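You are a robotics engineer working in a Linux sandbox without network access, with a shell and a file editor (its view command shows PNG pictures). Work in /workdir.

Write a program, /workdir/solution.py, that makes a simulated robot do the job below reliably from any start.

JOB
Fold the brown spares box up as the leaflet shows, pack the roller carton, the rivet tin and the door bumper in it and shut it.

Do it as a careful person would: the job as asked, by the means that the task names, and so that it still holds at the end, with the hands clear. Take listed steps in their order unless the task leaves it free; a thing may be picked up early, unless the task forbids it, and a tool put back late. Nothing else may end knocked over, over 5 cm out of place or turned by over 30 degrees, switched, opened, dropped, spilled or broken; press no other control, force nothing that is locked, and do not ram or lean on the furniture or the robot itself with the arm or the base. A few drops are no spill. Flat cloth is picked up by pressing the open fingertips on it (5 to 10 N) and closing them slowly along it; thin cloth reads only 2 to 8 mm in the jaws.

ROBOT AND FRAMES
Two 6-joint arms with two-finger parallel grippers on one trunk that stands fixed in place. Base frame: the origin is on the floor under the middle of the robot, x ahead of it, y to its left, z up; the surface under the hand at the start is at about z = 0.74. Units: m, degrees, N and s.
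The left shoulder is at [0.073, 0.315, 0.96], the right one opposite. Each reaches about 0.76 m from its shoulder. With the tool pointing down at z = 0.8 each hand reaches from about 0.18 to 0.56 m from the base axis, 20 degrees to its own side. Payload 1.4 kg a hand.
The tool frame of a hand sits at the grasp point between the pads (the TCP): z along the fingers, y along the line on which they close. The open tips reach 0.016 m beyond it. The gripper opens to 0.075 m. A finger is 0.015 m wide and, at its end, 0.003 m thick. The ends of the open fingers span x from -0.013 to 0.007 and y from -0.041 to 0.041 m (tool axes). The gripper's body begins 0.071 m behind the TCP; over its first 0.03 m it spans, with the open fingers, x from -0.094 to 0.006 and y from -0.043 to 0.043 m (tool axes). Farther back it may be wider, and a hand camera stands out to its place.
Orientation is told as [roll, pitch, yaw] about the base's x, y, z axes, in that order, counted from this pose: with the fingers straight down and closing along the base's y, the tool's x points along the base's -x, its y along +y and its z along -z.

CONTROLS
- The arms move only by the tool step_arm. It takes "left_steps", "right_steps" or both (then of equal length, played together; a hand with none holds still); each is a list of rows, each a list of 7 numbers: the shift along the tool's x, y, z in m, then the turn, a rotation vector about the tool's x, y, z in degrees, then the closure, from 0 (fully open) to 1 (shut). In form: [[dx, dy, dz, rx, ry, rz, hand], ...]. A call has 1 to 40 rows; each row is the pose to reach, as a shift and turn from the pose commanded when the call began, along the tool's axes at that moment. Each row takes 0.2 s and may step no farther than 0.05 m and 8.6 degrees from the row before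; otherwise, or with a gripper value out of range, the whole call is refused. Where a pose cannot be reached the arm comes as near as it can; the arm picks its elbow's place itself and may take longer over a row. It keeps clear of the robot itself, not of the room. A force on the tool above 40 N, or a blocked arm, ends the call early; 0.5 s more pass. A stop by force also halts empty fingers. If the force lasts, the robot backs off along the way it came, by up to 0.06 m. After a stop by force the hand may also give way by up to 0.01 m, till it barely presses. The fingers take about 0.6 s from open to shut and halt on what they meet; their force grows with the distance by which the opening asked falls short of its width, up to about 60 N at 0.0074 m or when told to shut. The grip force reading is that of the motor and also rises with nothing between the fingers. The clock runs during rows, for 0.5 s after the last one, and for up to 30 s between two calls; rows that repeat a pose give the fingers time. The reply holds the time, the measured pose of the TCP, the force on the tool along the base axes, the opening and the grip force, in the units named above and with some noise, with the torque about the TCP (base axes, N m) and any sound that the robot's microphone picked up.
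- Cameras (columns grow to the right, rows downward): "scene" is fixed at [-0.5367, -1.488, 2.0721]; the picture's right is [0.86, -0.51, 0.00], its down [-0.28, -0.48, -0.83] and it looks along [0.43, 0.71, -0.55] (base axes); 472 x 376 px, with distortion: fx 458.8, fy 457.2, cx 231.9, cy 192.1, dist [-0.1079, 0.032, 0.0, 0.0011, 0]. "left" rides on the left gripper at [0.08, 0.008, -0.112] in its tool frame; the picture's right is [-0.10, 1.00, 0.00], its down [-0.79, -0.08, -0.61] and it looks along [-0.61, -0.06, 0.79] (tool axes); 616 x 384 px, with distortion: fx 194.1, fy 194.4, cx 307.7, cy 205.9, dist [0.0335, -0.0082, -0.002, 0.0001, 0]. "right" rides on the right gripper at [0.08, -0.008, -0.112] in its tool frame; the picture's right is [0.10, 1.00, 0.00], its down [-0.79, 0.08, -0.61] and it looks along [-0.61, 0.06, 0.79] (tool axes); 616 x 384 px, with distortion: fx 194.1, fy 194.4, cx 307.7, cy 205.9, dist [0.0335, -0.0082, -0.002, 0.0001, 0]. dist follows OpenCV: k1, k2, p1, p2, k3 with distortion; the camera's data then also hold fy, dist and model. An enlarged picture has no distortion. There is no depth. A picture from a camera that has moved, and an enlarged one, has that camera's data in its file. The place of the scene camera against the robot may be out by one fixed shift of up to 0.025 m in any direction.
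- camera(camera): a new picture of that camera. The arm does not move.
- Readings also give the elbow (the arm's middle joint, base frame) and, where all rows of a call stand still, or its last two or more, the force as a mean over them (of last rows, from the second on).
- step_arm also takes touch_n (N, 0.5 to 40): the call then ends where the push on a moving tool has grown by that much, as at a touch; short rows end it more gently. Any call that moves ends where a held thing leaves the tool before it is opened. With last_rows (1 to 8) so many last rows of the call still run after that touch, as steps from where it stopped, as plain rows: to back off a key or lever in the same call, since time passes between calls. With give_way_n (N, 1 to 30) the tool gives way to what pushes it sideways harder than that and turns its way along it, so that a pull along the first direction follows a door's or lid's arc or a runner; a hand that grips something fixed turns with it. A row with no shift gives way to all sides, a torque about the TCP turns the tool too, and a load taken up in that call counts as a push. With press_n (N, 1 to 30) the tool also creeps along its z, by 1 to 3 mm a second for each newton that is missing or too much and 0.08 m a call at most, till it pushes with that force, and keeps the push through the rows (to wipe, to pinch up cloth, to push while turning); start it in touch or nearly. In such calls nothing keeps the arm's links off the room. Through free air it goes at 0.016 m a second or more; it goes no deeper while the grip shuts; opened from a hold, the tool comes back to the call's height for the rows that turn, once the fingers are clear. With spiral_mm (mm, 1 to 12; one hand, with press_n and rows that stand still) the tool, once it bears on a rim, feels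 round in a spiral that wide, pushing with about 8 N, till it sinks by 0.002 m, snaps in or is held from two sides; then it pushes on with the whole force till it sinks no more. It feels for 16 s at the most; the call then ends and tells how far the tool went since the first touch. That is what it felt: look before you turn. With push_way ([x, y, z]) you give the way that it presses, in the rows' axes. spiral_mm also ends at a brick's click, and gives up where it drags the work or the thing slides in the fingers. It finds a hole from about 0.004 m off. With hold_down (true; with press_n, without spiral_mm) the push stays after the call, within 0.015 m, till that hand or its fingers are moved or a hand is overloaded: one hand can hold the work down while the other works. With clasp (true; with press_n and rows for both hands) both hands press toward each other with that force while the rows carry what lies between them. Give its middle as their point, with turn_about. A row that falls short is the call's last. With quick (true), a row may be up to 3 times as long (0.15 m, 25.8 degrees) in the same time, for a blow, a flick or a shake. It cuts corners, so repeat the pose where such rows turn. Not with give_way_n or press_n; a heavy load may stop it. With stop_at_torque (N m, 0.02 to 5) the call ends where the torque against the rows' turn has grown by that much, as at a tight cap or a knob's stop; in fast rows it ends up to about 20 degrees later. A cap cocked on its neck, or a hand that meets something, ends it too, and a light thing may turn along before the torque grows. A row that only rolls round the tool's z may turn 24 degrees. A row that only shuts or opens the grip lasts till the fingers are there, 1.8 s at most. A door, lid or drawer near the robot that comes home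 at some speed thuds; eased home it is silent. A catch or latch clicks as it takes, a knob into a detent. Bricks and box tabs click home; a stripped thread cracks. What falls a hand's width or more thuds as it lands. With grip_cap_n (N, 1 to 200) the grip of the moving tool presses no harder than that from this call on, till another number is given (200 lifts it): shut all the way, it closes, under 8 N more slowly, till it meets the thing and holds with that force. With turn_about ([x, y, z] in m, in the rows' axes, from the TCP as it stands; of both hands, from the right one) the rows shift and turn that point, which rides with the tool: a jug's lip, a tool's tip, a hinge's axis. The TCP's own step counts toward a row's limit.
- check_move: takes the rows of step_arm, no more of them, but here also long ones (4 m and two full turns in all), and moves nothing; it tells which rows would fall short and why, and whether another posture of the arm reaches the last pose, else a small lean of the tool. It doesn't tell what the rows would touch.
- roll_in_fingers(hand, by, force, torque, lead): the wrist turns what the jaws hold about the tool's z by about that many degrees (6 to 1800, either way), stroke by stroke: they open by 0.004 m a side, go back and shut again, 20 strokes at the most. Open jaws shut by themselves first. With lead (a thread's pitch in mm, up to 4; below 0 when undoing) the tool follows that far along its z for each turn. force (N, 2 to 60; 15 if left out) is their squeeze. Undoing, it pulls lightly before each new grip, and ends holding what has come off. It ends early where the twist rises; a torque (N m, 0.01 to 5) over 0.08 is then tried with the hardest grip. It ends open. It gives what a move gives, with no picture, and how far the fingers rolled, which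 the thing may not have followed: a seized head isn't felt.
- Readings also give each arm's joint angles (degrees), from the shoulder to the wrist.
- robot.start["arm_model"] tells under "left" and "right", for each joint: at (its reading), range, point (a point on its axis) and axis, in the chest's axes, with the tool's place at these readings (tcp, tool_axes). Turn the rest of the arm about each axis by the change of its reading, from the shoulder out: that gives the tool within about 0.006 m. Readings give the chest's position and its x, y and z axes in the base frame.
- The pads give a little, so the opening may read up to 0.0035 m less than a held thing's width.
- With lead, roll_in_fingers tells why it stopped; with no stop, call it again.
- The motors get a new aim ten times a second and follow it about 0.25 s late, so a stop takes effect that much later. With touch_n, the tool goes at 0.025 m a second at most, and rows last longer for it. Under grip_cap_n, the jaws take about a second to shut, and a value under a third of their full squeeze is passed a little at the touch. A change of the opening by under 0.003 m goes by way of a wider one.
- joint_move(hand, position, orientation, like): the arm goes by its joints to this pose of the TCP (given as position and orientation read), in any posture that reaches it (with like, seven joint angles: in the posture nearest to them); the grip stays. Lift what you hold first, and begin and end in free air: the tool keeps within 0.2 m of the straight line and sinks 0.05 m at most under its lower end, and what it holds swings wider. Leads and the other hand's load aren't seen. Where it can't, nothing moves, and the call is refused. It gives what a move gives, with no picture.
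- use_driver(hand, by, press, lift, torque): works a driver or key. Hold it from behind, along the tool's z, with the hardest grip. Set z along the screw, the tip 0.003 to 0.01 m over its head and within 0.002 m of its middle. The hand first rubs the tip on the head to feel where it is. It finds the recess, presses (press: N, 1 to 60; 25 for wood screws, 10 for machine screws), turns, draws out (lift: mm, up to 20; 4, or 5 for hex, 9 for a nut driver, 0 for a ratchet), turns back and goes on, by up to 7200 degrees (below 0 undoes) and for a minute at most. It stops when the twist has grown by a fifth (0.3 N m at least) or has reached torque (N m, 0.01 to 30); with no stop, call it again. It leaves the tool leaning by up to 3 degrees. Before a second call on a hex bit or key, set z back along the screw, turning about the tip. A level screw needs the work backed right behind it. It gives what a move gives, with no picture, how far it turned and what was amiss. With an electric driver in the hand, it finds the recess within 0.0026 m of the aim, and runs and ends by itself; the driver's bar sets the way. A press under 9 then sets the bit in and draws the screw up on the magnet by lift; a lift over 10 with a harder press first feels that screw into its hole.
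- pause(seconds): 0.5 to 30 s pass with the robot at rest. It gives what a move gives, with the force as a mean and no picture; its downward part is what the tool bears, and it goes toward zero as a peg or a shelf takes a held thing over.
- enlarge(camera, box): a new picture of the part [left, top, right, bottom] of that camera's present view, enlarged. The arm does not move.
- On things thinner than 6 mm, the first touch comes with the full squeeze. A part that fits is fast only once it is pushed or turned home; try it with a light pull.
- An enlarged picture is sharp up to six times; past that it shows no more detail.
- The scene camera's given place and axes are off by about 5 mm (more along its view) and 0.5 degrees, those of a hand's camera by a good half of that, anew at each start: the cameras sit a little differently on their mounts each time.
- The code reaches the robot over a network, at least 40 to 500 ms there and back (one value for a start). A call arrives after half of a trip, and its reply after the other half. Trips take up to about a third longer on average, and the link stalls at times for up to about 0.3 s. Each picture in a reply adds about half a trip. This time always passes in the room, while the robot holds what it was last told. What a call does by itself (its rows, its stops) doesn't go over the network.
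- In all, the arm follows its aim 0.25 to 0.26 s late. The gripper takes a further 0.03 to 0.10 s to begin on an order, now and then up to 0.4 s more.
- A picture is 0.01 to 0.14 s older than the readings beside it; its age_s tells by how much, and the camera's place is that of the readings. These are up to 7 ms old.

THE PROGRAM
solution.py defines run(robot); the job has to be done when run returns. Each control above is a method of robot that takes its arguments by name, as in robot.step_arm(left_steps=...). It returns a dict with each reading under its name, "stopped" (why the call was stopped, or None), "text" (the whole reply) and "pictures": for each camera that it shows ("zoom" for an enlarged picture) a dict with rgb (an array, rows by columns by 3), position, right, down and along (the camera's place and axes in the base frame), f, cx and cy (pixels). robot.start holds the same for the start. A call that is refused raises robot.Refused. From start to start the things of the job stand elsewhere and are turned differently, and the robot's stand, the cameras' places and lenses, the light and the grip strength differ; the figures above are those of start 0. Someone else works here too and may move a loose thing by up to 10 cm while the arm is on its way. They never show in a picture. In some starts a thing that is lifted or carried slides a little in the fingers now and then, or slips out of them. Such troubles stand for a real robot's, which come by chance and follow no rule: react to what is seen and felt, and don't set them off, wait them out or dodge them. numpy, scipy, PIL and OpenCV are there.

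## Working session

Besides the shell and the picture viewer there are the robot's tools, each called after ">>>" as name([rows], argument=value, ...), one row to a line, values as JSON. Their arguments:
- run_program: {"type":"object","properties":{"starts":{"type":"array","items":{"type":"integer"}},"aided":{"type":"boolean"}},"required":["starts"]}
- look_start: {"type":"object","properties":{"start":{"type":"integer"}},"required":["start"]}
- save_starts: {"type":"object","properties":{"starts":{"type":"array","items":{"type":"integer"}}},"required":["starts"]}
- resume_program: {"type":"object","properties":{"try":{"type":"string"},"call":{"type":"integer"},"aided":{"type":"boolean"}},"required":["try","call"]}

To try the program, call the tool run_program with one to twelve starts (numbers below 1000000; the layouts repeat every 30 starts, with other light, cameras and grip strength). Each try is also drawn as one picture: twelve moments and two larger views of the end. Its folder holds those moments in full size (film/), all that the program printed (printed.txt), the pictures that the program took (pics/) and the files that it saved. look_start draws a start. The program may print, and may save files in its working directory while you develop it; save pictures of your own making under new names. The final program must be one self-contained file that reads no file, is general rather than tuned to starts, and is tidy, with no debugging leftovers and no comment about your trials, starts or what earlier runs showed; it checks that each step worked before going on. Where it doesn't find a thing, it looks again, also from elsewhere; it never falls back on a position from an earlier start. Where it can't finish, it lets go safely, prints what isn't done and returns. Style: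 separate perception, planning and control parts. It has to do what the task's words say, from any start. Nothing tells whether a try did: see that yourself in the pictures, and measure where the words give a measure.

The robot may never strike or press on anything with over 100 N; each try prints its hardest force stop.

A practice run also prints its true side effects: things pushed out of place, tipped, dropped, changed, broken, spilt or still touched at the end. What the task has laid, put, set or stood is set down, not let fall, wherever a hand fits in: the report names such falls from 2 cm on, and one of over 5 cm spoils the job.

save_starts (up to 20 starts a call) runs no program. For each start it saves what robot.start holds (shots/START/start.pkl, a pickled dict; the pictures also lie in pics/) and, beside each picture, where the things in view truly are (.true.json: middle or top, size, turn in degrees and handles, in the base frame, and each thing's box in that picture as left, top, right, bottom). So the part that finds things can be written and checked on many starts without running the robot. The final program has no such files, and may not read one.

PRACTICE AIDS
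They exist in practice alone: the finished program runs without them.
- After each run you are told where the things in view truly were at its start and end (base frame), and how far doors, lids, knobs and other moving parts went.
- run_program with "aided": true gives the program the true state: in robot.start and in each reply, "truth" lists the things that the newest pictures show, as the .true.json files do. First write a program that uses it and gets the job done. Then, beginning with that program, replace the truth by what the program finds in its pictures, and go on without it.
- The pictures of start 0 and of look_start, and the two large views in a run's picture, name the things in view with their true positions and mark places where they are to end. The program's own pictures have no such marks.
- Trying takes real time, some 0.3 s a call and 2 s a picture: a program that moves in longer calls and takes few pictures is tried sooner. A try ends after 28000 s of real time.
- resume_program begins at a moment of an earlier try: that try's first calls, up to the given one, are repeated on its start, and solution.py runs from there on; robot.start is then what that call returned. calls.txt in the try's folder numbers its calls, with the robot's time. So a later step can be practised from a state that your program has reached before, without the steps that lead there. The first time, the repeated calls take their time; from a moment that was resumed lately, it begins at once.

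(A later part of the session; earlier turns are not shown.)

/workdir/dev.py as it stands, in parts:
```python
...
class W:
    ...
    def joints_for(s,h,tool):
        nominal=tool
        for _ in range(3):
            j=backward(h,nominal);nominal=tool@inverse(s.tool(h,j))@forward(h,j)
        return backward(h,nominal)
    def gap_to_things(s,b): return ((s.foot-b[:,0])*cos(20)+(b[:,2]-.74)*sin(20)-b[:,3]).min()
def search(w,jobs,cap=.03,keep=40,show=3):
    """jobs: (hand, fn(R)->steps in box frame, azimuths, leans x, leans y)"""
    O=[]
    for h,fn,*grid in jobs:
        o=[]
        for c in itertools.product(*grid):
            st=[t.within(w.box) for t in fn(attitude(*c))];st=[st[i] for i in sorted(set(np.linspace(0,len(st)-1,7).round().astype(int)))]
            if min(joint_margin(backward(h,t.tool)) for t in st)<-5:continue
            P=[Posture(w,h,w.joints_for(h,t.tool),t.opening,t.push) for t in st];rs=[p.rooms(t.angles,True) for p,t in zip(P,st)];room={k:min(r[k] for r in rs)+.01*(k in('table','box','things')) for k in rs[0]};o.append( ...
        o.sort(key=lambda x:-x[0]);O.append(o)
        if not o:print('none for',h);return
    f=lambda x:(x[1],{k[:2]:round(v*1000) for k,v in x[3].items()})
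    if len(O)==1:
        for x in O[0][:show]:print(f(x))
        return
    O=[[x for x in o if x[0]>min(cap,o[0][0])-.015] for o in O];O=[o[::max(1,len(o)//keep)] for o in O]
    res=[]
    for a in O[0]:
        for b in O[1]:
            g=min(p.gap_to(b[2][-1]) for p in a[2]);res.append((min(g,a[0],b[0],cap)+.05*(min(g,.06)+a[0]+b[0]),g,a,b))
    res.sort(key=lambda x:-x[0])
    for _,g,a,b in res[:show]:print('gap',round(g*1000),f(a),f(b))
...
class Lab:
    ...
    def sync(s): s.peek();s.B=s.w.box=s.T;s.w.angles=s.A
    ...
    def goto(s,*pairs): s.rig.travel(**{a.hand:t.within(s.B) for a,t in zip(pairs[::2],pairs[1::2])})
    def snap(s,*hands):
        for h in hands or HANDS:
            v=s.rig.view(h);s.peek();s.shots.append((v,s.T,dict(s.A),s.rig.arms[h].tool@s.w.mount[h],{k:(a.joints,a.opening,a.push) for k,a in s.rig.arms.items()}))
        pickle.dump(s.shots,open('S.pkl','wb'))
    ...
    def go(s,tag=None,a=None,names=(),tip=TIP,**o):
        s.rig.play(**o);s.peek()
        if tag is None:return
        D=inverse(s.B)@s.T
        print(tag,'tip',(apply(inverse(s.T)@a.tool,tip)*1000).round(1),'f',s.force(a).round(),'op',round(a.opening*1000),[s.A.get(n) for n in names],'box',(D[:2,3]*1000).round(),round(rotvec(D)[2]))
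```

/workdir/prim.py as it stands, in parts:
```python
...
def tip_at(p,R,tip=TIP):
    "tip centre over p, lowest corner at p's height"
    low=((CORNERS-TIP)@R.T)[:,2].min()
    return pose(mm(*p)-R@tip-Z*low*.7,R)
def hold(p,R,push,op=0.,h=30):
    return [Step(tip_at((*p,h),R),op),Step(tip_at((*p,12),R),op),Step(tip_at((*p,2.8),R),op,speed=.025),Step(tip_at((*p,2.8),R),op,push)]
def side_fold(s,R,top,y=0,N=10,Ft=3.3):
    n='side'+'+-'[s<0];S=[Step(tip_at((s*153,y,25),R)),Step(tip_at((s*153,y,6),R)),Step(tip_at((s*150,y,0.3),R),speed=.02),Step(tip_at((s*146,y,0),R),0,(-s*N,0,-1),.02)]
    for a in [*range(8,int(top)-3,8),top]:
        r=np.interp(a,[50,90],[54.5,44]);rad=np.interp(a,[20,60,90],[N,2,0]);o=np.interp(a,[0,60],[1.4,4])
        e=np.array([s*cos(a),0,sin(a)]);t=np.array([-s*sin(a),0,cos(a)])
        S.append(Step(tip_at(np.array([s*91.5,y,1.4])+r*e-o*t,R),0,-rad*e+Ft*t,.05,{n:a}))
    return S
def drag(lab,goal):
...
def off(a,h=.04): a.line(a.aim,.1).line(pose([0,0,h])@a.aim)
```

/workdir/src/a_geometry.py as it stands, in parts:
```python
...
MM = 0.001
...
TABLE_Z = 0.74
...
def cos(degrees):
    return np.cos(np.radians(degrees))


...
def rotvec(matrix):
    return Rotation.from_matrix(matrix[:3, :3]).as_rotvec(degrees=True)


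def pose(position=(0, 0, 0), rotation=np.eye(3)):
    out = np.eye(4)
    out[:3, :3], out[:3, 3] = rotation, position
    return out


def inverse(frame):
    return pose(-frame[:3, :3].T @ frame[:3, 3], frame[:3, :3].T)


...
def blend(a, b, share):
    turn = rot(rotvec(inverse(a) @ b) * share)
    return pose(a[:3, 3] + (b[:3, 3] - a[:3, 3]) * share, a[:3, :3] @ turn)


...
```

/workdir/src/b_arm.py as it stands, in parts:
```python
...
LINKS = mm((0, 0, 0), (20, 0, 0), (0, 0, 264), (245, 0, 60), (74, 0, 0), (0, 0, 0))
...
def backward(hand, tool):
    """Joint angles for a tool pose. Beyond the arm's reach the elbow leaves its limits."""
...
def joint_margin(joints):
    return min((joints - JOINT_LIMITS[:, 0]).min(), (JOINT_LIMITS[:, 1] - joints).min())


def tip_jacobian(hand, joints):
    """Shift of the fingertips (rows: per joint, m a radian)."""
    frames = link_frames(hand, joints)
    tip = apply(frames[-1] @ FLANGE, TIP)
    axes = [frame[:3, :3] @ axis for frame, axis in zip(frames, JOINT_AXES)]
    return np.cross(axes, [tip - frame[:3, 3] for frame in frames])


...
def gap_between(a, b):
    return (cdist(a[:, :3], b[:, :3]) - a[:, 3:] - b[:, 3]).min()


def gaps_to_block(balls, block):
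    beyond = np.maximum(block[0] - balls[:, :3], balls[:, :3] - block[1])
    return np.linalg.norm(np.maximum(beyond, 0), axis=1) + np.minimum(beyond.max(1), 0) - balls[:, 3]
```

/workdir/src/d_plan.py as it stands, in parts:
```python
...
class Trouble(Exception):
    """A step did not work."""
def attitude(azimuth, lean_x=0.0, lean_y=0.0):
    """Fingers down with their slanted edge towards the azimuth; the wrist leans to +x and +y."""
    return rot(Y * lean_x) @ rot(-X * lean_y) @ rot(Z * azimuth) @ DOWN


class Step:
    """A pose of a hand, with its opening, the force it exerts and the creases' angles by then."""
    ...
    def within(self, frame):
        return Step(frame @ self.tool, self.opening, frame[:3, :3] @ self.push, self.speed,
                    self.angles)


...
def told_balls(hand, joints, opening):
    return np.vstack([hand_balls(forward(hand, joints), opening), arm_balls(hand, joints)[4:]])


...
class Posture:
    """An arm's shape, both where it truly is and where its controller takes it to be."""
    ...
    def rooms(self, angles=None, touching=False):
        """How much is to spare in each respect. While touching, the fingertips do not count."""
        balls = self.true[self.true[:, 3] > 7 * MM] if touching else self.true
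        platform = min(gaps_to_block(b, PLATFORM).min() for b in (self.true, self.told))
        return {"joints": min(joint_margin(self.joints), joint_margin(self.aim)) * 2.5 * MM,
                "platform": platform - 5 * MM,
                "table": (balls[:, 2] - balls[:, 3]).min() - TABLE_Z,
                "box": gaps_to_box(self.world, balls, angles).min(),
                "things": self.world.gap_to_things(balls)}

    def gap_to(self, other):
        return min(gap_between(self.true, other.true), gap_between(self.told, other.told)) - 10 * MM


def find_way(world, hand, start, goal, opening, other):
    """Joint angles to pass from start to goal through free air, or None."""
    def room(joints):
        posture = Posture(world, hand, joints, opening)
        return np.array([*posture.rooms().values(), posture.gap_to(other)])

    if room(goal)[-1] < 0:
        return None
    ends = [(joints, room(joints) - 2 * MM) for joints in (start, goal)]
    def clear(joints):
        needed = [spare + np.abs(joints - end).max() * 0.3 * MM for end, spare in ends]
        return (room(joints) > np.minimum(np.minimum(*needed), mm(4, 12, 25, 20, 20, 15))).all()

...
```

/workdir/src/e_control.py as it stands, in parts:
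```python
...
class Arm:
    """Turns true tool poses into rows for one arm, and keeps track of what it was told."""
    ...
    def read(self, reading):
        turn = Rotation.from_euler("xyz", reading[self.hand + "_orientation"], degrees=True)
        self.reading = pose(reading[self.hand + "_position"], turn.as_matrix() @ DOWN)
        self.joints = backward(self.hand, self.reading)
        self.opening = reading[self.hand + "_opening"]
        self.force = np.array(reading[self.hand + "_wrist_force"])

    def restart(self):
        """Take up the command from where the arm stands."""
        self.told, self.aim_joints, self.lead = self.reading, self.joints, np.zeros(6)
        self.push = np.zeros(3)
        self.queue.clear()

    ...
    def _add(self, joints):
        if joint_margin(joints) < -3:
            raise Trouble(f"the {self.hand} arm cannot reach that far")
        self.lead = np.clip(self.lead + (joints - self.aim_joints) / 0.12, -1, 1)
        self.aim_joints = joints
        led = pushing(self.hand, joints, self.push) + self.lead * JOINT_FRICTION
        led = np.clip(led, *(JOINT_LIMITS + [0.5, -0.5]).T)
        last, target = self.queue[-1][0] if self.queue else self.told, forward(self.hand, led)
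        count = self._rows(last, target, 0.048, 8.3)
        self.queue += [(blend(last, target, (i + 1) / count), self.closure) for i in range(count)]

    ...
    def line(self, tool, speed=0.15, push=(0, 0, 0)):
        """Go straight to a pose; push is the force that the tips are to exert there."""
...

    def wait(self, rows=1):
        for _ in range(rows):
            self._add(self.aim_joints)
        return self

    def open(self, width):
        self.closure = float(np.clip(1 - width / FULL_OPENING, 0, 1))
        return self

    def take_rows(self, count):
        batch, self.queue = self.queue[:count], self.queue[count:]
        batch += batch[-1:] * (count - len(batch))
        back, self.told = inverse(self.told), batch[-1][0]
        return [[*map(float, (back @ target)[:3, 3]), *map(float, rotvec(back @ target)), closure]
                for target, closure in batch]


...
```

>>> run_program(starts=[24], aided=true)

```text
start 24: the program crashed; ended at 12 s after 7 calls; force stops 0; side effects: none; picture: runs/020_start24/film.png
truly, at the start (base frame, m): brown spares box middle [0.443, 0.001, 0.741], turned -176.0 degrees; roller carton middle [0.434, 0.289, 0.751], turned -118.0 degrees; brown spares box inside top [0.443, 0.0, 0.743], turned -176.0 degrees; rivet tin middle [0.554, 0.323, 0.75], turned -109.0 degrees; door bumper middle [0.408, -0.417, 0.75], turned 85.0 degrees; brown spares box right front ear middle [0.319, 0.096, 0.741], turned to -0.0 degrees (shut 90.0, open 0.0); brown spares box wall top middle [0.435, 0.134, 0.741], turned to -0.0 degrees (shut 90.0, open 0.0); brown spares box inner wall middle [0.433, 0.164, 0.741], turned to -0.0 degrees (shut 90.0, open 0.0); brown spares box front wall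 middle [0.437, 0.104, 0.741], turned to -0.0 degrees (shut 90.0, open 0.0); brown spares box right side middle [0.325, -0.006, 0.741], turned to 0.0 degrees (shut 90.0, open 0.0); brown spares box right back ear middle [0.332, -0.109, 0.741], turned to 0.0 degrees (shut 90.0, open 0.0); brown spares box right lid wing middle [0.35, -0.21, 0.741], turned to 0.0 degrees (shut 90.0, open 0.0); brown spares box back wall middle [0.45, -0.102, 0.741], turned to -0.0 degrees (shut 90.0, open 0.0); brown spares box left front ear middle [0.554, 0.111, 0.741], turned to -0.0 degrees (shut 90.0, open 0.0); brown spares box lid middle [0.457, -0.2, 0.741], turned to 0.0 degrees (shut 90.0, open 0.0); brown spares box left side middle [0.561, 0.009, 0.741], turned to 0.0 degrees (shut 90.0, open 0.0)
truly, at the end (base frame, m): brown spares box middle [0.389, -0.029, 0.742], turned -179.0 degrees; roller carton middle [0.434, 0.289, 0.751], turned -118.0 degrees; brown spares box inside top [0.389, -0.031, 0.743], turned -179.0 degrees; rivet tin middle [0.554, 0.323, 0.75], turned -109.0 degrees; door bumper middle [0.408, -0.417, 0.75], turned 85.0 degrees; brown spares box front wall middle [0.386, 0.074, 0.741], turned to 0.0 degrees (shut 90.0, open 0.0); brown spares box lid middle [0.394, -0.23, 0.741], turned to 0.1 degrees (shut 90.0, open 0.0); brown spares box wall top middle [0.385, 0.104, 0.742], turned to 0.1 degrees (shut 90.0, open 0.0); brown spares box inner wall middle [0.385, 0.134, 0.742], turned to 0.1 degrees (shut 90.0, open 0.0); brown spares box back wall middle [0.391, -0.132, 0.742], turned to -0.1 degrees (shut 90.0, open 0.0); brown spares box right lid wing middle [0.287, -0.236, 0.742], turned to 0.2 degrees (shut 90.0, open 0.0); brown spares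 box right front ear middle [0.268, 0.071, 0.742], turned to 0.1 degrees (shut 90.0, open 0.0); brown spares box lid flap middle [0.396, -0.323, 0.742], turned to 0.2 degrees (shut 90.0, open 0.0); brown spares box right back ear middle [0.273, -0.134, 0.742], turned to -0.0 degrees (shut 90.0, open 0.0); brown spares box left front ear middle [0.504, 0.077, 0.742], turned to 0.2 degrees (shut 90.0, open 0.0); brown spares box left lid wing middle [0.501, -0.231, 0.742], turned to 0.2 degrees (shut 90.0, open 0.0)
truly, parts that move: brown spares box right front ear turns from 90 (shut) to 0 (open) degrees: -0 at the start, -0 to 0.1 on the way, 0.1 at the end; brown spares box wall top turns from 90 (shut) to 0 (open) degrees: -0 at the start, -0 to 0.1 on the way, 0.1 at the end; brown spares box inner wall turns from 90 (shut) to 0 (open) degrees: -0 at the start, -0 to 0.1 on the way, 0.1 at the end; brown spares box front wall turns from 90 (shut) to 0 (open) degrees: -0 at the start, -0 to -0 on the way, 0 at the end; brown spares box right side turns from 90 (shut) to 0 (open) degrees: 0 at the start, 0 to 0 on the way, 0 at the end; brown spares box right back ear turns from 90 (shut) to 0 (open) degrees: 0 at the start, 0 to 0 on the way, -0 at the end; brown spares box right lid wing turns from 90 (shut) to 0 (open) degrees: 0 at the start, 0 to 0.2 on the way, 0.2 at the end; brown spares box back wall turns from 90 (shut) to 0 (open) degrees: -0 at the start, -0.1 to -0 on the way, -0.1 at the end
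drag [406.  -20.2] 2.2
drag [388.8 -28.5] 1.5
Traceback (most recent call last):
  File "solution.py", line 11, in run
    lab.goto(H,S[0],P,F[0]);lab.run(H,S[1:]);lab.go();lab.run(P,F[1:4]);lab.go('touch',P,[n])
    ~~~~~~~~^^^^^^^^^^^^^^^
  File "/workdir/dev.py", line 75, in goto
    def goto(s,*pairs): s.rig.travel(**{a.hand:t.within(s.B) for a,t in zip(pairs[::2],pairs[1::2])})
                        ~~~~~~~~~~~~^^^^^^^^^^^^^^^^^^^^^^^^^^^^^^^^^^^^^^^^^^^^^^^^^^^^^^^^^^^^^^^^^
  File "/workdir/src/e_control.py", line 132, in travel
    self.arms[hand].open(opening).swing(joints)
    ~~~~~~~~~~~~~~~~~~~~~~~~~~~~~~~~~~~^^^^^^^^
  File "/workdir/src/e_control.py", line 71, in swing
    self._add(start + (joints - start) * (i + 1) / count)
    ~~~~~~~~~^^^^^^^^^^^^^^^^^^^^^^^^^^^^^^^^^^^^^^^^^^^^
  File "/workdir/src/e_control.py", line 42, in _add
    raise Trouble(f"the {self.hand} arm cannot reach that far")
d_plan.Trouble: the left arm cannot reach that far
```

```bash
cd /workdir && python - <<'E'
s=open('/workdir/src/b_arm.py').read()
s=s.replace('''def tip_jacobian''','''def spare_travel(joints):
    """Roughly how far the hand is from the end of a joint's range or of the arm's reach."""
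    bend = joints[2] - np.degrees(np.arctan2(LINKS[3, 2], LINKS[3, 0]))
    stretch = np.sign(bend) * 0.516 * (1 - cos(bend / 2))
    return min(joint_margin(joints) * 2.5 * MM, stretch - 5 * MM)


def tip_jacobian''')
open('/workdir/src/b_arm.py','w').write(s)
s=open('/workdir/src/d_plan.py').read()
s=s.replace("min(joint_margin(self.joints), joint_margin(self.aim)) * 2.5 * MM","min(spare_travel(self.joints), spare_travel(self.aim))")
s=s.replace('''def find_way''','''class Job:
    """What a hand is to do, as steps in the box's frame for any attitude of the hand.

    The attitude (azimuth, lean to x, lean to y) may differ from the liked one by up to the leeway.
    """

    def __init__(self, hand, steps_for, liked, leeway=(30, 14, 14)):
        self.hand, self.steps_for = hand, steps_for
        shares = [(0, -0.5, 0.5, -1, 1) if spare else (0,) for spare in leeway]
        shares = sorted(itertools.product(*shares), key=np.linalg.norm)
        self.attitudes = np.array(liked) + np.array(shares) * leeway

    def options(self, world):
        for angles in self.attitudes:
            steps = [step.within(world.box) for step in self.steps_for(attitude(*angles))]
            steps = steps[::-max(1, len(steps) // 6)]
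            postures = [Posture(world, self.hand, world.joints_for(self.hand, step.tool),
                                step.opening, step.push) for step in steps]
            room = min(min(posture.rooms(step.angles, touching=True).values())
                       for posture, step in zip(postures, steps))
            yield room, angles, postures


def choose_attitudes(world, *jobs, other=None, wanted=15 * MM):
    """The attitudes nearest to the liked ones that leave the wanted room, or else the most."""
    standing = [(np.inf, None, [other] if other else [])]
    seen = [[], [] if len(jobs) == 2 else standing]
    best, choice = -np.inf, None
    for options in itertools.zip_longest(*(job.options(world) for job in jobs)):
        for k, option in enumerate(options):
            if option is None or option[0] <= best:
                continue
            seen[k].append(option)
            for partner in seen[1 - k]:
                room = min(option[0], partner[0])
                for a, b in itertools.product(option[2], partner[2]):
                    room = min(room, a.gap_to(b)) if room > best else room
                if room > best + MM:
                    best, choice = room, [option[1], partner[1]][::1 - 2 * k]
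        if best >= wanted:
            break
    print("   attitudes", choice, round(best / MM))  # build: drop
    if best < -3 * MM:
        raise Trouble("the hands have no room to work")
    return [attitude(*angles) for angles in choice[:len(jobs)]]


def find_way''')
s=s.replace('''        return {"joints"''','''        bonus = 8 * MM * touching
        return {"joints"''').replace('.min() - TABLE_Z,','.min() - TABLE_Z + bonus,').replace('angles).min(),','angles).min() + bonus,').replace('gap_to_things(balls)}','gap_to_things(balls) + bonus}')
open('/workdir/src/d_plan.py','w').write(s)
s=open('/workdir/dev.py').read()
s=s.replace("+.01*(k in('table','box','things'))","")
open('/workdir/dev.py','w').write(s)
E
cat > /tmp/a.py <<'E'
import sys;sys.path.insert(0,'/workdir')
from prim import *
import time;t=time.time()
for run in '007_start24','007_start7':
 w=W(run);w.box=pose([.385,-.03,.74])
 for s,hx,ph,hh,lp,lh in((1,-50,'right','left',(90,0,-28),(-90,-22,20)),(-1,45,'left','right',(-90,0,22),(10,-25,-40))):
  w.angles={'side+':90*(s<0)}
  choose_attitudes(w,Job(ph,lambda R:side_fold(s,R,130)[2:],lp,(0,4,12)),Job(hh,lambda R:hold((hx,0),R,(s*4,0,-22))[-1:],lh));print(time.time()-t)
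E
python /tmp/a.py
cat > solution.py <<'E'
import sys
sys.path.insert(0,'/workdir')
from prim import *
def run(robot):
    lab=Lab(robot);L,R=lab.L,lab.R
    R.line(pose([.3,-.2,.95],attitude(20)));lab.go()
    drag(lab,pose([.38,-.03,.74]))
    for s,hx,P,H,lp,lh in((1,-50,R,L,(90,0,-28),(-90,-22,20)),(-1,45,L,R,(-90,0,22),(10,-25,-40))):
        n='side'+'+-'[s<0]
        RP,RH=choose_attitudes(lab.w,Job(P.hand,lambda R:side_fold(s,R,130)[2:],lp,(0,0,12)),Job(H.hand,lambda R:hold((hx,0),R,(s*4,0,-22))[-1:],lh))
        S=hold((hx,0),RH,(s*4,0,-22));F=side_fold(s,RP,90)
        lab.goto(H,S[0],P,F[0]);lab.run(H,S[1:]);lab.go();lab.run(P,F[1:4]);lab.go('touch',P,[n])
        lab.run(P,F[4:9]);lab.go('40',P,[n]);H.line(H.aim,.1,(s*1.5,0,-18))
        for top in (70,90,110,125) if s>0 else (100,120,135):
            F=side_fold(s,RP,top)
            lab.run(P,F[9:]).wait(2);lab.go(top,P,[n])
            for t in F[:7:-1]:P.line(t.within(lab.B).tool,.1)
            lab.go('   rel',P,[n])
            if lab.A[n]>84:break
        off(P,.06);off(H,.07);lab.go();lab.sync();lab.snap()
E
```

```text
   attitudes [array([ 90.,   0., -28.]), array([-90., -22.,  20.])] 21
0.09739875793457031
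   attitudes [array([-90.,   0.,  22.]), array([ 10., -25., -40.])] 19
0.15014314651489258
   attitudes [array([ 90.,   0., -28.]), array([-90., -22.,  20.])] 34
0.22460365295410156
   attitudes [array([-90.,   0.,  22.]), array([ 10., -25., -40.])] 19
0.2958672046661377
```

>>> run_program(starts=[24], aided=true)

```text
start 24: the program crashed; ended at 57 s after 26 calls; force stops 0; side effects: wp box is still touched; picture: runs/021_start24/film.png
truly, at the start (base frame, m): brown spares box middle [0.443, 0.001, 0.741], turned -176.0 degrees; roller carton middle [0.434, 0.289, 0.751], turned -118.0 degrees; brown spares box inside top [0.443, 0.0, 0.743], turned -176.0 degrees; rivet tin middle [0.554, 0.323, 0.75], turned -109.0 degrees; door bumper middle [0.408, -0.417, 0.75], turned 85.0 degrees; brown spares box right front ear middle [0.319, 0.096, 0.741], turned to -0.0 degrees (shut 90.0, open 0.0); brown spares box wall top middle [0.435, 0.134, 0.741], turned to -0.0 degrees (shut 90.0, open 0.0); brown spares box inner wall middle [0.433, 0.164, 0.741], turned to -0.0 degrees (shut 90.0, open 0.0); brown spares box front wall middle [0.437, 0.104, 0.741], turned to -0.0 degrees (shut 90.0, open 0.0); brown spares box right side middle [0.325, -0.006, 0.741], turned to 0.0 degrees (shut 90.0, open 0.0); brown spares box right back ear middle [0.332, -0.109, 0.741], turned to 0.0 degrees (shut 90.0, open 0.0); brown spares box right lid wing middle [0.35, -0.21, 0.741], turned to 0.0 degrees (shut 90.0, open 0.0); brown spares box back wall middle [0.45, -0.102, 0.741], turned to -0.0 degrees (shut 90.0, open 0.0); brown spares box left front ear middle [0.554, 0.111, 0.741], turned to -0.0 degrees (shut 90.0, open 0.0); brown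 spares box lid middle [0.457, -0.2, 0.741], turned to 0.0 degrees (shut 90.0, open 0.0); brown spares box left side middle [0.561, 0.009, 0.741], turned to 0.0 degrees (shut 90.0, open 0.0)
truly, at the end (base frame, m): brown spares box middle [0.384, -0.029, 0.741], turned -179.0 degrees; roller carton middle [0.434, 0.289, 0.751], turned -118.0 degrees; brown spares box inside top [0.384, -0.031, 0.743], turned -179.0 degrees; rivet tin middle [0.554, 0.323, 0.75], turned -109.0 degrees; door bumper middle [0.408, -0.417, 0.75], turned 85.0 degrees; brown spares box right side middle [0.265, -0.031, 0.742], turned to 0.1 degrees (shut 90.0, open 0.0); brown spares box left side middle [0.502, -0.028, 0.742], turned to 0.1 degrees (shut 90.0, open 0.0); brown spares box back wall middle [0.385, -0.133, 0.742], turned to 0.0 degrees (shut 90.0, open 0.0); brown spares box right front ear middle [0.264, 0.071, 0.742], turned to 0.1 degrees (shut 90.0, open 0.0); brown spares box front wall middle [0.382, 0.074, 0.742], turned to 0.0 degrees (shut 90.0, open 0.0); brown spares box right back ear middle [0.267, -0.134, 0.742], turned to 0.0 degrees (shut 90.0, open 0.0); brown spares box left back ear middle [0.503, -0.13, 0.742], turned to 0.1 degrees (shut 90.0, open 0.0); brown spares box left front ear middle [0.5, 0.075, 0.742], turned to 0.1 degrees (shut 90.0, open 0.0); brown spares box wall top middle [0.382, 0.104, 0.742], turned to 0.1 degrees (shut 90.0, open 0.0); brown spares box inner wall middle [0.381, 0.133, 0.742], turned to 0.0 degrees (shut 90.0, open 0.0); brown spares box lid middle [0.387, -0.231, 0.742], turned to -0.0 degrees (shut 90.0, open 0.0)
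truly, parts that move: brown spares box right front ear turns from 90 (shut) to 0 (open) degrees: -0 at the start, -0 to 0.1 on the way, 0.1 at the end; brown spares box wall top turns from 90 (shut) to 0 (open) degrees: -0 at the start, -0 to 0.1 on the way, 0.1 at the end; brown spares box inner wall turns from 90 (shut) to 0 (open) degrees: -0 at the start, -0 to -0 on the way, 0 at the end; brown spares box front wall turns from 90 (shut) to 0 (open) degrees: -0 at the start, -0 to -0 on the way, 0 at the end; brown spares box right side turns from 90 (shut) to 0 (open) degrees: 0 at the start, 0 to 0.1 on the way, 0.1 at the end; brown spares box right back ear turns from 90 (shut) to 0 (open) degrees: 0 at the start, 0 to 0 on the way, 0 at the end; brown spares box right lid wing turns from 90 (shut) to 0 (open) degrees: 0 at the start, 0 to 0.1 on the way, 0.1 at the end; brown spares box back wall turns from 90 (shut) to 0 (open) degrees: -0 at the start, -0.1 to 0.1 on the way, 0 at the end
drag [402.  -20.2] 2.5
drag [383.2 -29.2] 1.0
   attitudes [array([ 90.,   0., -28.]), array([-90., -22.,  20.])] 21
touch tip [140.5  -0.1   2.9] f [-10.   0.  -2.] op 0 [-0.0] box [ 0. -0.] 0
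40 tip [84.6 -4.5 13.1] f [-1.  0.  2.] op 0 [0.0] box [ 0. -0.] 0
70 tip [81.3 -3.1 37.6] f [0. 0. 1.] op 0 [0.0] box [ 0. -0.] 0
   rel tip [134.4   0.4  35.3] f [-0. -0.  0.] op 0 [0.0] box [ 0. -0.] 0
90 tip [66.7 -3.5 38. ] f [ 0. -0.  1.] op 0 [0.0] box [ 0. -0.] 0
   rel tip [135.6  -0.1  35.7] f [-0.  0.  0.] op 0 [0.0] box [ 0. -0.] 0
110 tip [49.8 -5.7 33.5] f [ 0. -0.  1.] op 0 [0.0] box [ 0. -0.] 0
   rel tip [134.9   0.6  35.6] f [-0. -0.  0.] op 0 [0.0] box [ 0. -0.] 0
125 tip [40.4 -7.3 27.5] f [ 0. -0.  1.] op 0 [0.0] box [ 0. -0.] 0
   rel tip [134.8   0.4  34.9] f [-0.  0.  0.] op 0 [0.0] box [ 0. -0.] 0
   attitudes [array([-90.,   0.,  22.]), array([ 10., -25., -40.])] 25
Traceback (most recent call last):
  File "solution.py", line 12, in run
    lab.goto(H,S[0],P,F[0]);lab.run(H,S[1:]);lab.go();lab.run(P,F[1:4]);lab.go('touch',P,[n])
                                             ~~~~~~^^
  File "/workdir/dev.py", line 86, in go
    s.rig.play(**o);s.peek()
    ~~~~~~~~~~^^^^^
  File "/workdir/src/e_control.py", line 118, in play
    raise Trouble(f"a move was cut short ({reply['stopped'] or short[0]})")
d_plan.Trouble: a move was cut short (stopped in row 8 (right hand): the arm was blocked (hand on something outside); the commanded pose is now the measured one)
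```

```bash
cd /workdir && python - <<'E'
s=open('/workdir/src/e_control.py').read()
s=s.replace("self.queue += [(blend(last, target, (i + 1) / count), self.closure) for i in range(count)]","self.queue += [(blend(last, target, (i + 1) / count), self.closure, self.push)\n                       for i in range(count)]")
s=s.replace("for target, closure in batch]","for target, closure, _ in batch]")
s=s.replace('''    def wait(self''','''    def brace(self, worker, weight):
        """Keep bearing down, and meet the other hand's queued sideways push row by row."""
        for _, _, push in worker.queue[len(self.queue):]:
            self.push = np.append(-0.75 * push[:2], -weight)
            self._add(self.aim_joints)
        return self

    def wait(self''')
open('/workdir/src/e_control.py','w').write(s)
E
cat > solution.py <<'E'
import sys
sys.path.insert(0,'/workdir')
from prim import *
def run(robot):
    lab=Lab(robot);L,R=lab.L,lab.R
    R.line(pose([.3,-.2,.95],attitude(20)));lab.go()
    drag(lab,pose([.38,-.03,.74]))
    s=1;n='side+';P,H=R,L;y=-15
    S=hold((-10,y),attitude(-70,-12,18),(0,0,-15))
    first=True
    for name,RP,op,N in(('lean28',attitude(90,0,-28),0,9),('lean12',attitude(90,0,-12),0,9),('lean12 ramp6',attitude(90,6,-12),0,9),('pad lean12',attitude(90,0,-12),.02,9),('pad lean25',attitude(90,0,-25),.02,9),('pad lean5',attitude(90,0,-5),.02,9)):
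        if op:RP=rot(Y*8)@RP
        F=TIP+RP.T@X*(op/2 if op else -.002)
        at=lambda x,z:tip_at((x,y,z),RP,F)
        try:
            if first:lab.goto(H,S[0],P,Step(at(152,25),op));lab.run(H,S[1:]);lab.go();first=False
            a0=lab.A.get(n,0);print('==',name,a0)
            lab.run(P,[Step(at(152,25),op),Step(at(152,6),op),Step(at(151,0),op,(0,0,-3),.02)]);lab.go('down',P,[n],F)
            lab.run(P,[Step(at(144,0),op,(-N,0,-3),.02)]).wait(1);H.brace(P,15);lab.go('touch',P,[n],F)
            for a in (6,12,16):
                lab.run(P,[Step(at(91.5+52.5*cos(a),52.5*sin(a)),op,(-N,0,3-N*sin(a)),.015)]);H.brace(P,15);lab.go(a,P,[n],F)
            lab.run(P,[Step(at(148,8),op),Step(at(155,25),op)]);H.brace(P,15);lab.go();print('rest',lab.A[n])
            if lab.A[n]>2:
                lab.run(P,[Step(at(135,25),op),Step(at(135,3),op,(0,0,-8),.04),Step(at(135,25),op)]);lab.go()
        except Trouble as e:
            print(name,e);P.queue.clear();P.restart();off(P,.02);lab.go()
        lab.sync()
E
```

```text
(no output)
```

>>> run_program(starts=[24], aided=true)

```text
start 24: the program ran to its end; ended at 116 s after 16 calls; force stops 0; side effects: none; picture: runs/022_start24/film.png
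truly, at the start (base frame, m): brown spares box middle [0.443, 0.001, 0.741], turned -176.0 degrees; roller carton middle [0.434, 0.289, 0.751], turned -118.0 degrees; brown spares box inside top [0.443, 0.0, 0.743], turned -176.0 degrees; rivet tin middle [0.554, 0.323, 0.75], turned -109.0 degrees; door bumper middle [0.408, -0.417, 0.75], turned 85.0 degrees; brown spares box right front ear middle [0.319, 0.096, 0.741], turned to -0.0 degrees (shut 90.0, open 0.0); brown spares box wall top middle [0.435, 0.134, 0.741], turned to -0.0 degrees (shut 90.0, open 0.0); brown spares box inner wall middle [0.433, 0.164, 0.741], turned to -0.0 degrees (shut 90.0, open 0.0); brown spares box front wall middle [0.437, 0.104, 0.741], turned to -0.0 degrees (shut 90.0, open 0.0); brown spares box right side middle [0.325, -0.006, 0.741], turned to 0.0 degrees (shut 90.0, open 0.0); brown spares box right back ear middle [0.332, -0.109, 0.741], turned to 0.0 degrees (shut 90.0, open 0.0); brown spares box right lid wing middle [0.35, -0.21, 0.741], turned to 0.0 degrees (shut 90.0, open 0.0); brown spares box back wall middle [0.45, -0.102, 0.741], turned to -0.0 degrees (shut 90.0, open 0.0); brown spares box left front ear middle [0.554, 0.111, 0.741], turned to -0.0 degrees (shut 90.0, open 0.0); brown spares box lid middle [0.457, -0.2, 0.741], turned to 0.0 degrees (shut 90.0, open 0.0); brown spares box left side middle [0.561, 0.009, 0.741], turned to 0.0 degrees (shut 90.0, open 0.0)
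truly, at the end (base frame, m): brown spares box middle [0.384, -0.029, 0.742], turned -178.0 degrees; roller carton middle [0.434, 0.289, 0.751], turned -118.0 degrees; brown spares box inside top [0.384, -0.031, 0.743], turned -178.0 degrees; door bumper middle [0.408, -0.417, 0.75], turned 85.0 degrees; brown spares box back wall middle [0.387, -0.133, 0.742], turned to -0.0 degrees (shut 90.0, open 0.0); brown spares box right side middle [0.266, -0.032, 0.742], turned to 0.1 degrees (shut 90.0, open 0.0); brown spares box front wall middle [0.381, 0.074, 0.741], turned to 0.0 degrees (shut 90.0, open 0.0); brown spares box left side middle [0.502, -0.026, 0.742], turned to 0.0 degrees (shut 90.0, open 0.0); brown spares box right back ear middle [0.269, -0.135, 0.742], turned to -0.0 degrees (shut 90.0, open 0.0); brown spares box wall top middle [0.381, 0.104, 0.742], turned to 0.1 degrees (shut 90.0, open 0.0); brown spares box right front ear middle [0.264, 0.07, 0.742], turned to 0.1 degrees (shut 90.0, open 0.0); brown spares box left back ear middle [0.505, -0.129, 0.742], turned to 0.0 degrees (shut 90.0, open 0.0); brown spares box inner wall middle [0.38, 0.133, 0.742], turned to 0.0 degrees (shut 90.0, open 0.0); brown spares box left front ear middle [0.499, 0.076, 0.742], turned to 0.2 degrees (shut 90.0, open 0.0); brown spares box lid middle [0.389, -0.23, 0.741], turned to 0.0 degrees (shut 90.0, open 0.0); brown spares box right lid wing middle [0.282, -0.237, 0.742], turned to 0.2 degrees (shut 90.0, open 0.0)
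truly, parts that move: brown spares box right front ear turns from 90 (shut) to 0 (open) degrees: -0 at the start, -0 to 0.1 on the way, 0.1 at the end; brown spares box wall top turns from 90 (shut) to 0 (open) degrees: -0 at the start, -0 to 0.1 on the way, 0.1 at the end; brown spares box inner wall turns from 90 (shut) to 0 (open) degrees: -0 at the start, -0 to -0 on the way, 0 at the end; brown spares box front wall turns from 90 (shut) to 0 (open) degrees: -0 at the start, -0 to -0 on the way, 0 at the end; brown spares box right side turns from 90 (shut) to 0 (open) degrees: 0 at the start, 0 to 0.1 on the way, 0.1 at the end; brown spares box right back ear turns from 90 (shut) to 0 (open) degrees: 0 at the start, 0 to 0 on the way, -0 at the end; brown spares box right lid wing turns from 90 (shut) to 0 (open) degrees: 0 at the start, 0 to 0.2 on the way, 0.2 at the end; brown spares box back wall turns from 90 (shut) to 0 (open) degrees: -0 at the start, -0 to -0 on the way, -0 at the end
drag [401.6 -21.2] 2.4
drag [384.3 -29.2] 1.5
lean28 a move was cut short (right hand out of reach, approached as far as the arm can: row 5 (row 5: the arm would meet the other arm; short by 0.018 m and 4.0 degrees))
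lean12 there is no free way for the hands
lean12 ramp6 there is no free way for the hands
pad lean12 there is no free way for the hands
pad lean25 the right arm cannot reach that far
pad lean5 there is no free way for the hands
```

```bash
cd /workdir && cat > dry.py <<'E'
"""kinematic dry run of an experiment script: python dry.py [start]"""
import sys,runpy,os
sys.path.insert(0,'/workdir')
from dev import *
import dev
class Mock:
    class Refused(Exception):pass
    def __init__(s,n):
        s.start=pickle.load(open(f'/workdir/shots/{n}/start.pkl','rb'));s.start['truth']=[];s.r=dict(s.start,text='',stopped=None);s.n=0
        s.T={h:Arm(h,None,s.start).reading for h in HANDS};s.op={h:.075 for h in HANDS}
    def step_arm(s,**k):
        s.n+=1;base=dict(s.T);hs=[h for h in HANDS if h+'_steps' in k];worst={}
        for i in range(len(k[hs[0]+'_steps'])):
            for h in hs:
                r=k[h+'_steps'][i];s.T[h]=base[h]@pose(r[:3],rot(r[3:6]));s.op[h]=(1-r[6])*.075
            b={h:told_balls(h,backward(h,s.T[h]),s.op[h]) for h in HANDS}
            for key,v in[('arms',gap_between(*b.values())-.015)]+[('plat '+h,gaps_to_block(b[h],PLATFORM).min()) for h in hs]+[('joint '+h,spare_travel(backward(h,s.T[h]))+.005) for h in hs]:
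                if v<worst.get(key,(.015,))[0]:worst[key]=(v,i+1)
        if worst:print('   !! call',s.n,{k:(round(v*1000)+15*(k=='arms'),i) for k,(v,i) in worst.items()},file=sys.stderr)
        for h in hs:
            s.r[h+'_position']=s.T[h][:3,3];s.r[h+'_orientation']=Rotation.from_matrix(s.T[h][:3,:3]@DOWN).as_euler('xyz',degrees=True);s.r[h+'_opening']=s.op[h]
        return dict(s.r)
    def camera(s,**k):return s.start
    def check_move(s,**k):return dict(s.r)
def peek(s):
    s.T=pose([.384,-.029,.74],rot(Z*1.5))
    for n in CREASES:s.A.setdefault(n,0)
Lab.peek=peek
os.chdir('/tmp');out=sys.stdout
class F:
    def write(s,t):
        if any(w in t for w in('reach','way','room','attit')):out.write(t+'\n')
    def flush(s):pass
if '-v' not in sys.argv:sys.stdout=F()
runpy.run_path('/workdir/solution.py')['run'](Mock(24))
E
time python dry.py; sed -n 8,12p runs/022_start24/calls.txt | cut -c1-200
```

```text
the right arm cannot reach that far
the right arm cannot reach that far
the right arm cannot reach that far
the right arm cannot reach that far
8 14.4 s step_arm
9 16.2 s step_arm
10 17.4 s step_arm
11 19.1 s step_arm
12 50.3 s step_arm   !! call 7 {'arms': (14, 4)}
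   !! call 8 {'arms': (29, 1), 'joint right': (10, 15)}
   !! call 11 {'arms': (10, 3)}
   !! call 12 {'arms': (15, 1)}
   !! call 13 {'arms': (23, 1)}
   !! call 14 {'arms': (23, 1)}
   !! call 16 {'joint right': (13, 2)}
   !! call 17 {'joint right': (9, 2)}
   !! call 18 {'joint right': (4, 2)}
Traceback (most recent call last):
  File "/workdir/solution.py", line 18, in run
    lab.run(P,[Step(at(152,25),op),Step(at(152,6),op),Step(at(151,0),op,(0,0,-3),.02)]);lab.go('down',P,[n],F)
    ~~~~~~~^^^^^^^^^^^^^^^^^^^^^^^^^^^^^^^^^^^^^^^^^^^^^^^^^^^^^^^^^^^^^^^^^^^^^^^^^^^^
  File "/workdir/dev.py", line 74, in run
    def run(s,a,steps): return a.follow([t.within(s.B) for t in steps])
                               ~~~~~~~~^^^^^^^^^^^^^^^^^^^^^^^^^^^^^^^^
  File "/workdir/src/e_control.py", line 77, in follow
    self.open(step.opening).line(step.tool, step.speed, step.push)
    ~~~~~~~~~~~~~~~~~~~~~~~~~~~~^^^^^^^^^^^^^^^^^^^^^^^^^^^^^^^^^^
  File "/workdir/src/e_control.py", line 64, in line
    self._add(self.world.joints_for(self.hand, blend(start, tool, (i + 1) / count)))
    ~~~~~~~~~^^^^^^^^^^^^^^^^^^^^^^^^^^^^^^^^^^^^^^^^^^^^^^^^^^^^^^^^^^^^^^^^^^^^^^^
  File "/workdir/src/e_control.py", line 42, in _add
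    raise Trouble(f"the {self.hand} arm cannot reach that far")
d_plan.Trouble: the right arm cannot reach that far

During handling of the above exception, another exception occurred:

Traceback (most recent call last):
  File "/workdir/dry.py", line 35, in <module>
    runpy.run_path('/workdir/solution.py')['run'](Mock(24))
    ~~~~~~~~~~~~~~~~~~~~~~~~~~~~~~~~~~~~~~~~~~~~~^^^^^^^^^^
  File "/workdir/solution.py", line 26, in run
    print(name,e);P.queue.clear();P.restart();off(P,.02);lab.go()
                                              ~~~^^^^^^^
  File "/workdir/prim.py", line 29, in off
    def off(a,h=.04): a.line(a.aim,.1).line(pose([0,0,h])@a.aim)
                      ~~~~~~~~~~~~~~~~~~~~~^^^^^^^^^^^^^^^^^^^^^
  File "/workdir/src/e_control.py", line 64, in line
    self._add(self.world.joints_for(self.hand, blend(start, tool, (i + 1) / count)))
    ~~~~~~~~~^^^^^^^^^^^^^^^^^^^^^^^^^^^^^^^^^^^^^^^^^^^^^^^^^^^^^^^^^^^^^^^^^^^^^^^
  File "/workdir/src/e_control.py", line 42, in _add
    raise Trouble(f"the {self.hand} arm cannot reach that far")
d_plan.Trouble: the right arm cannot reach that far

real	0m2.635s
user	0m1.460s
sys	0m0.128s
```

```bash
cd /workdir && cat > solution.py <<'E'
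import sys
sys.path.insert(0,'/workdir')
from prim import *
def run(robot):
    lab=Lab(robot);L,R=lab.L,lab.R
    R.line(pose([.3,-.2,.95],attitude(20)));lab.go()
    s=-1;n='side-';P,H=R,L;y=0
    S=hold((15,y),attitude(-25,-12,22),(0,0,-15))
    first=True
    for name,RP,op,N in(('lean28',attitude(90,0,-28),0,9),('lean12',attitude(90,0,-12),0,9),('lean0',attitude(90,0,0),0,9),('lean12 ramp8',attitude(90,-8,-12),0,9),('pad lean12',attitude(90,0,-12),.02,9),('pad lean25',attitude(90,0,-25),.02,9),('corner lean0',attitude(60,0,0),0,9)):
        if op:RP=rot(Y*-8)@RP
        F=TIP-RP.T@X*(op/2 if op else -.002)
        at=lambda x,z:tip_at((-x,y,z),RP,F)
        try:
            if first:lab.goto(H,S[0],P,Step(at(152,25),op));lab.run(H,S[1:]);lab.go();first=False
            a0=lab.A.get(n,0);print('==',name,a0)
            lab.run(P,[Step(at(152,25),op),Step(at(152,6),op),Step(at(151,0),op,(0,0,-3),.02)]);lab.go('down',P,[n],F)
            lab.run(P,[Step(at(144,0),op,(N,0,-3),.02)]).wait(1);H.brace(P,15);lab.go('touch',P,[n],F)
            for a in (6,12,16):
                lab.run(P,[Step(at(91.5+52.5*cos(a),52.5*sin(a)),op,(N,0,3-N*sin(a)),.015)]);H.brace(P,15);lab.go(a,P,[n],F)
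                if lab.A[n]<2:break
            lab.run(P,[Step(at(148,8),op),Step(at(155,25),op)]);H.brace(P,15);lab.go();print('rest',lab.A[n])
            if lab.A[n]>2:
                lab.run(P,[Step(at(135,25),op),Step(at(135,3),op,(0,0,-8),.04),Step(at(135,25),op)]);lab.go()
        except Trouble as e:
            print(name,e);P.queue.clear();P.restart();off(P,.02);lab.go()
        lab.sync()
    off(H,.05);lab.go();rng=np.random.default_rng(0);out=[]
    for op in(0,.075):
      lab.goto(L,Step(tip_at((-50,0,60),attitude(-50,-5,15)),op),R,Step(tip_at((-80,-300,80),attitude(45)),op))
      while len(out)<(50 if not op else 80):
        T=pose(L.told[:3,3]+rng.uniform(-1,1,3)*[.09,.02,.05],attitude(rng.uniform(-70,160),rng.uniform(-30,10),-rng.uniform(-5,30)))
        Ps=[blend(R.told,T,k) for k in np.linspace(.3,1,40)]
        if min(joint_margin(backward('right',p)) for p in Ps[::3])<3:continue
        r=robot.check_move(right_steps=[[*map(float,(inverse(R.told)@p)[:3,3]),*map(float,rotvec(inverse(R.told)@p)),1-op/.075] for p in Ps]);out.append((L.told,L.reading,Ps,op,r['text']))
    pickle.dump(out,open('C.pkl','wb'))
E
python dry.py 2>&1 | tail -20
```

```text
   !! call 14 {'arms': (-17, 2)}
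   !! call 15 {'arms': (-11, 1)}
   !! call 16 {'arms': (-1, 1)}
   !! call 17 {'arms': (22, 1), 'plat right': (7, 6)}
   !! call 18 {'arms': (1, 2)}
   !! call 19 {'arms': (-4, 2)}
   !! call 20 {'arms': (20, 1), 'plat right': (7, 3)}
   !! call 21 {'arms': (21, 2)}
   !! call 22 {'arms': (-6, 2)}
   !! call 23 {'arms': (-9, 1)}
   !! call 24 {'arms': (18, 1)}
   !! call 26 {'arms': (1, 2)}
   !! call 27 {'arms': (-8, 2)}
   !! call 28 {'arms': (19, 1)}
   !! call 29 {'arms': (-1, 9), 'plat right': (8, 9)}
   !! call 30 {'arms': (-36, 2)}
   !! call 31 {'arms': (-37, 2)}
   !! call 32 {'arms': (-3, 1)}
   !! call 33 {'arms': (-12, 4)}
   !! call 34 {'arms': (8, 1)}
```

```bash
cd /workdir && sed -i 's/-0.75 \* push/-0.3 * push/' src/e_control.py && sed -i 's/hold((15,y),attitude(-25,-12,22),(0,0,-15))/hold((45,y+15),attitude(0,-12,18),(0,0,-20))/; s/brace(P,15)/brace(P,20)/g; s/,9)/,7)/g; s/y=0$/y=30/' solution.py && python dry.py 2>&1 | tail -20
```

```text
   !! call 15 {'arms': (-22, 1)}
   !! call 16 {'arms': (-14, 1)}
   !! call 17 {'arms': (10, 6), 'plat right': (6, 6)}
   !! call 18 {'arms': (-9, 2)}
   !! call 19 {'arms': (0, 1)}
   !! call 20 {'arms': (9, 1), 'plat right': (7, 3)}
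   !! call 21 {'arms': (-1, 3)}
   !! call 22 {'arms': (-9, 1)}
   !! call 23 {'arms': (-3, 1)}
   !! call 24 {'arms': (4, 2)}
   !! call 25 {'arms': (21, 3)}
   !! call 26 {'arms': (14, 2)}
   !! call 27 {'arms': (19, 1)}
   !! call 28 {'arms': (25, 2)}
   !! call 29 {'arms': (-17, 9), 'plat right': (7, 9)}
   !! call 30 {'arms': (-21, 1)}
   !! call 31 {'arms': (-5, 1)}
   !! call 32 {'arms': (-16, 2)}
   !! call 33 {'arms': (-20, 5)}
   !! call 34 {'arms': (13, 1)}
```

```bash
cd /workdir && cat > /tmp/a.py <<'E'
import sys;sys.path.insert(0,'/workdir')
from prim import *
w=W('007_start24');w.box=pose([.443,.001,.74],rot(Z*4))
search(w,[('right',lambda R:[Step(tip_at((-144,0,0),R),0,(7,0,-3))],[90],[0],[0]),('left',lambda R:hold((45,10),R,(-2,0,-20))[-1:],range(-150,61,30),range(-20,11,10),range(0,41,10))],cap=.06,keep=200)
E
python /tmp/a.py; sed -i 's/pose(\[.384,-.029,.74\],rot(Z\*1.5))/eval(os.environ.get("BOX","pose([.384,-.029,.74],rot(Z*1.5))"))/' dry.py
```

```text
gap 46 ((90, 0, 0), {'jo': 115, 'pl': 82, 'ta': 47, 'bo': 44, 'th': 311}) ((-60, 0, 40), {'jo': 75, 'pl': 117, 'ta': 39, 'bo': 37, 'th': 107})
gap 48 ((90, 0, 0), {'jo': 115, 'pl': 82, 'ta': 47, 'bo': 44, 'th': 311}) ((-90, 10, 40), {'jo': 56, 'pl': 110, 'ta': 38, 'bo': 35, 'th': 119})
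gap 57 ((90, 0, 0), {'jo': 115, 'pl': 82, 'ta': 47, 'bo': 44, 'th': 311}) ((-60, 10, 40), {'jo': 39, 'pl': 100, 'ta': 38, 'bo': 35, 'th': 86})
```

```bash
cd /workdir && python - <<'E'
s=open('solution.py').read()
s=s.replace("hold((45,y+15),attitude(0,-12,18),(0,0,-20))","hold((55,y+15),attitude(-70,8,30),(0,0,-19))").replace("brace(P,20)","brace(P,19)").replace("y=30","y=10").replace(",7)",",6)")
s=s.replace("('lean0',attitude(90,0,0),0,6),","").replace(",('corner lean0',attitude(60,0,0),0,6)","").replace("if op:RP=rot(Y*-8)@RP","if op:RP=rot(Y*-2)@RP").replace("F=TIP-RP.T@X*(op/2 if op else -.002)","F=TIP-RP.T@X*(op/2 if op else -.002)").replace(".02,6)",".075,6)")
s=s.replace("if op:RP=rot(Y*-2)@RP","if op:RP=rot(Y*-5)@RP")
a=s.index("    off(H,.05);lab.go();")
s=s[:a]+'''    off(H,.05);lab.go();lab.goto(R,Step(tip_at((-80,-300,80),attitude(45))))
    try:
        pinch(lab,L,-1,-90,16,22,35)
    except Trouble as e:print(e);L.open(.075).wait(3);off(L);lab.go()
    try:
        S=hold((0,0),attitude(-60,-15,25),(0,0,-10));lab.goto(L,S[0]);lab.run(L,S[1:])
        for f in range(14,33,3):L.line(L.aim,.1,(0,0,-f));lab.go();print(f,(backward('left',L.told)-L.joints),(L.told-L.reading)[:3,3]*1000,L.force)
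    except Trouble as e:print(e)
    off(L);lab.go()
    '''+s[a+len("    off(H,.05);lab.go();"):]
s=s.replace("def run(robot)",'''def pinch(lab,a,s,az,grip,down,top=70):
    n='side'+'+-'[s<0];inner=76
    def P(ang,w=None,z=0):
        e=np.array([91.5+52.5*cos(ang)-inner,52.5*sin(ang)-2.8]);t=np.degrees(np.arctan2(e[1],e[0]));w=w or np.hypot(*e)
        return lab.at((s*(inner+w/2*cos(t)),30,2.8+w/2*sin(t)+z),ori(az,-s*t,10))
    lab.goto(a,Step(inverse(lab.B)@P(0,75,30),.075));a.line(P(0,75,0),.03).line(P(0,75,0),.03,(0,0,-down));lab.go('down',a,[n])
    a.open(0).line(P(0),.03,(0,0,-down)).wait(4);lab.go('grip',a,[n],grip_cap_n=grip)
    for ang in (10,20,30,40):
        a.line(P(ang-5),.05,(0,0,-down)).line(P(ang),.05,(0,0,-down));lab.go(ang,a,[n])
    a.open(.075).wait(3).line(P(ang,None,5),.05).line(P(ang,None,50));lab.go('rel',a,[n],grip_cap_n=200)
    lab.sync()
def run(robot)''')
open('solution.py','w').write(s)
E
BOX="pose([.443,.001,.74],rot(Z*4))" python dry.py 2>&1 | tail -20
```

```text
   !! call 19 {'arms': (27, 2)}
   !! call 23 {'arms': (26, 2)}
```

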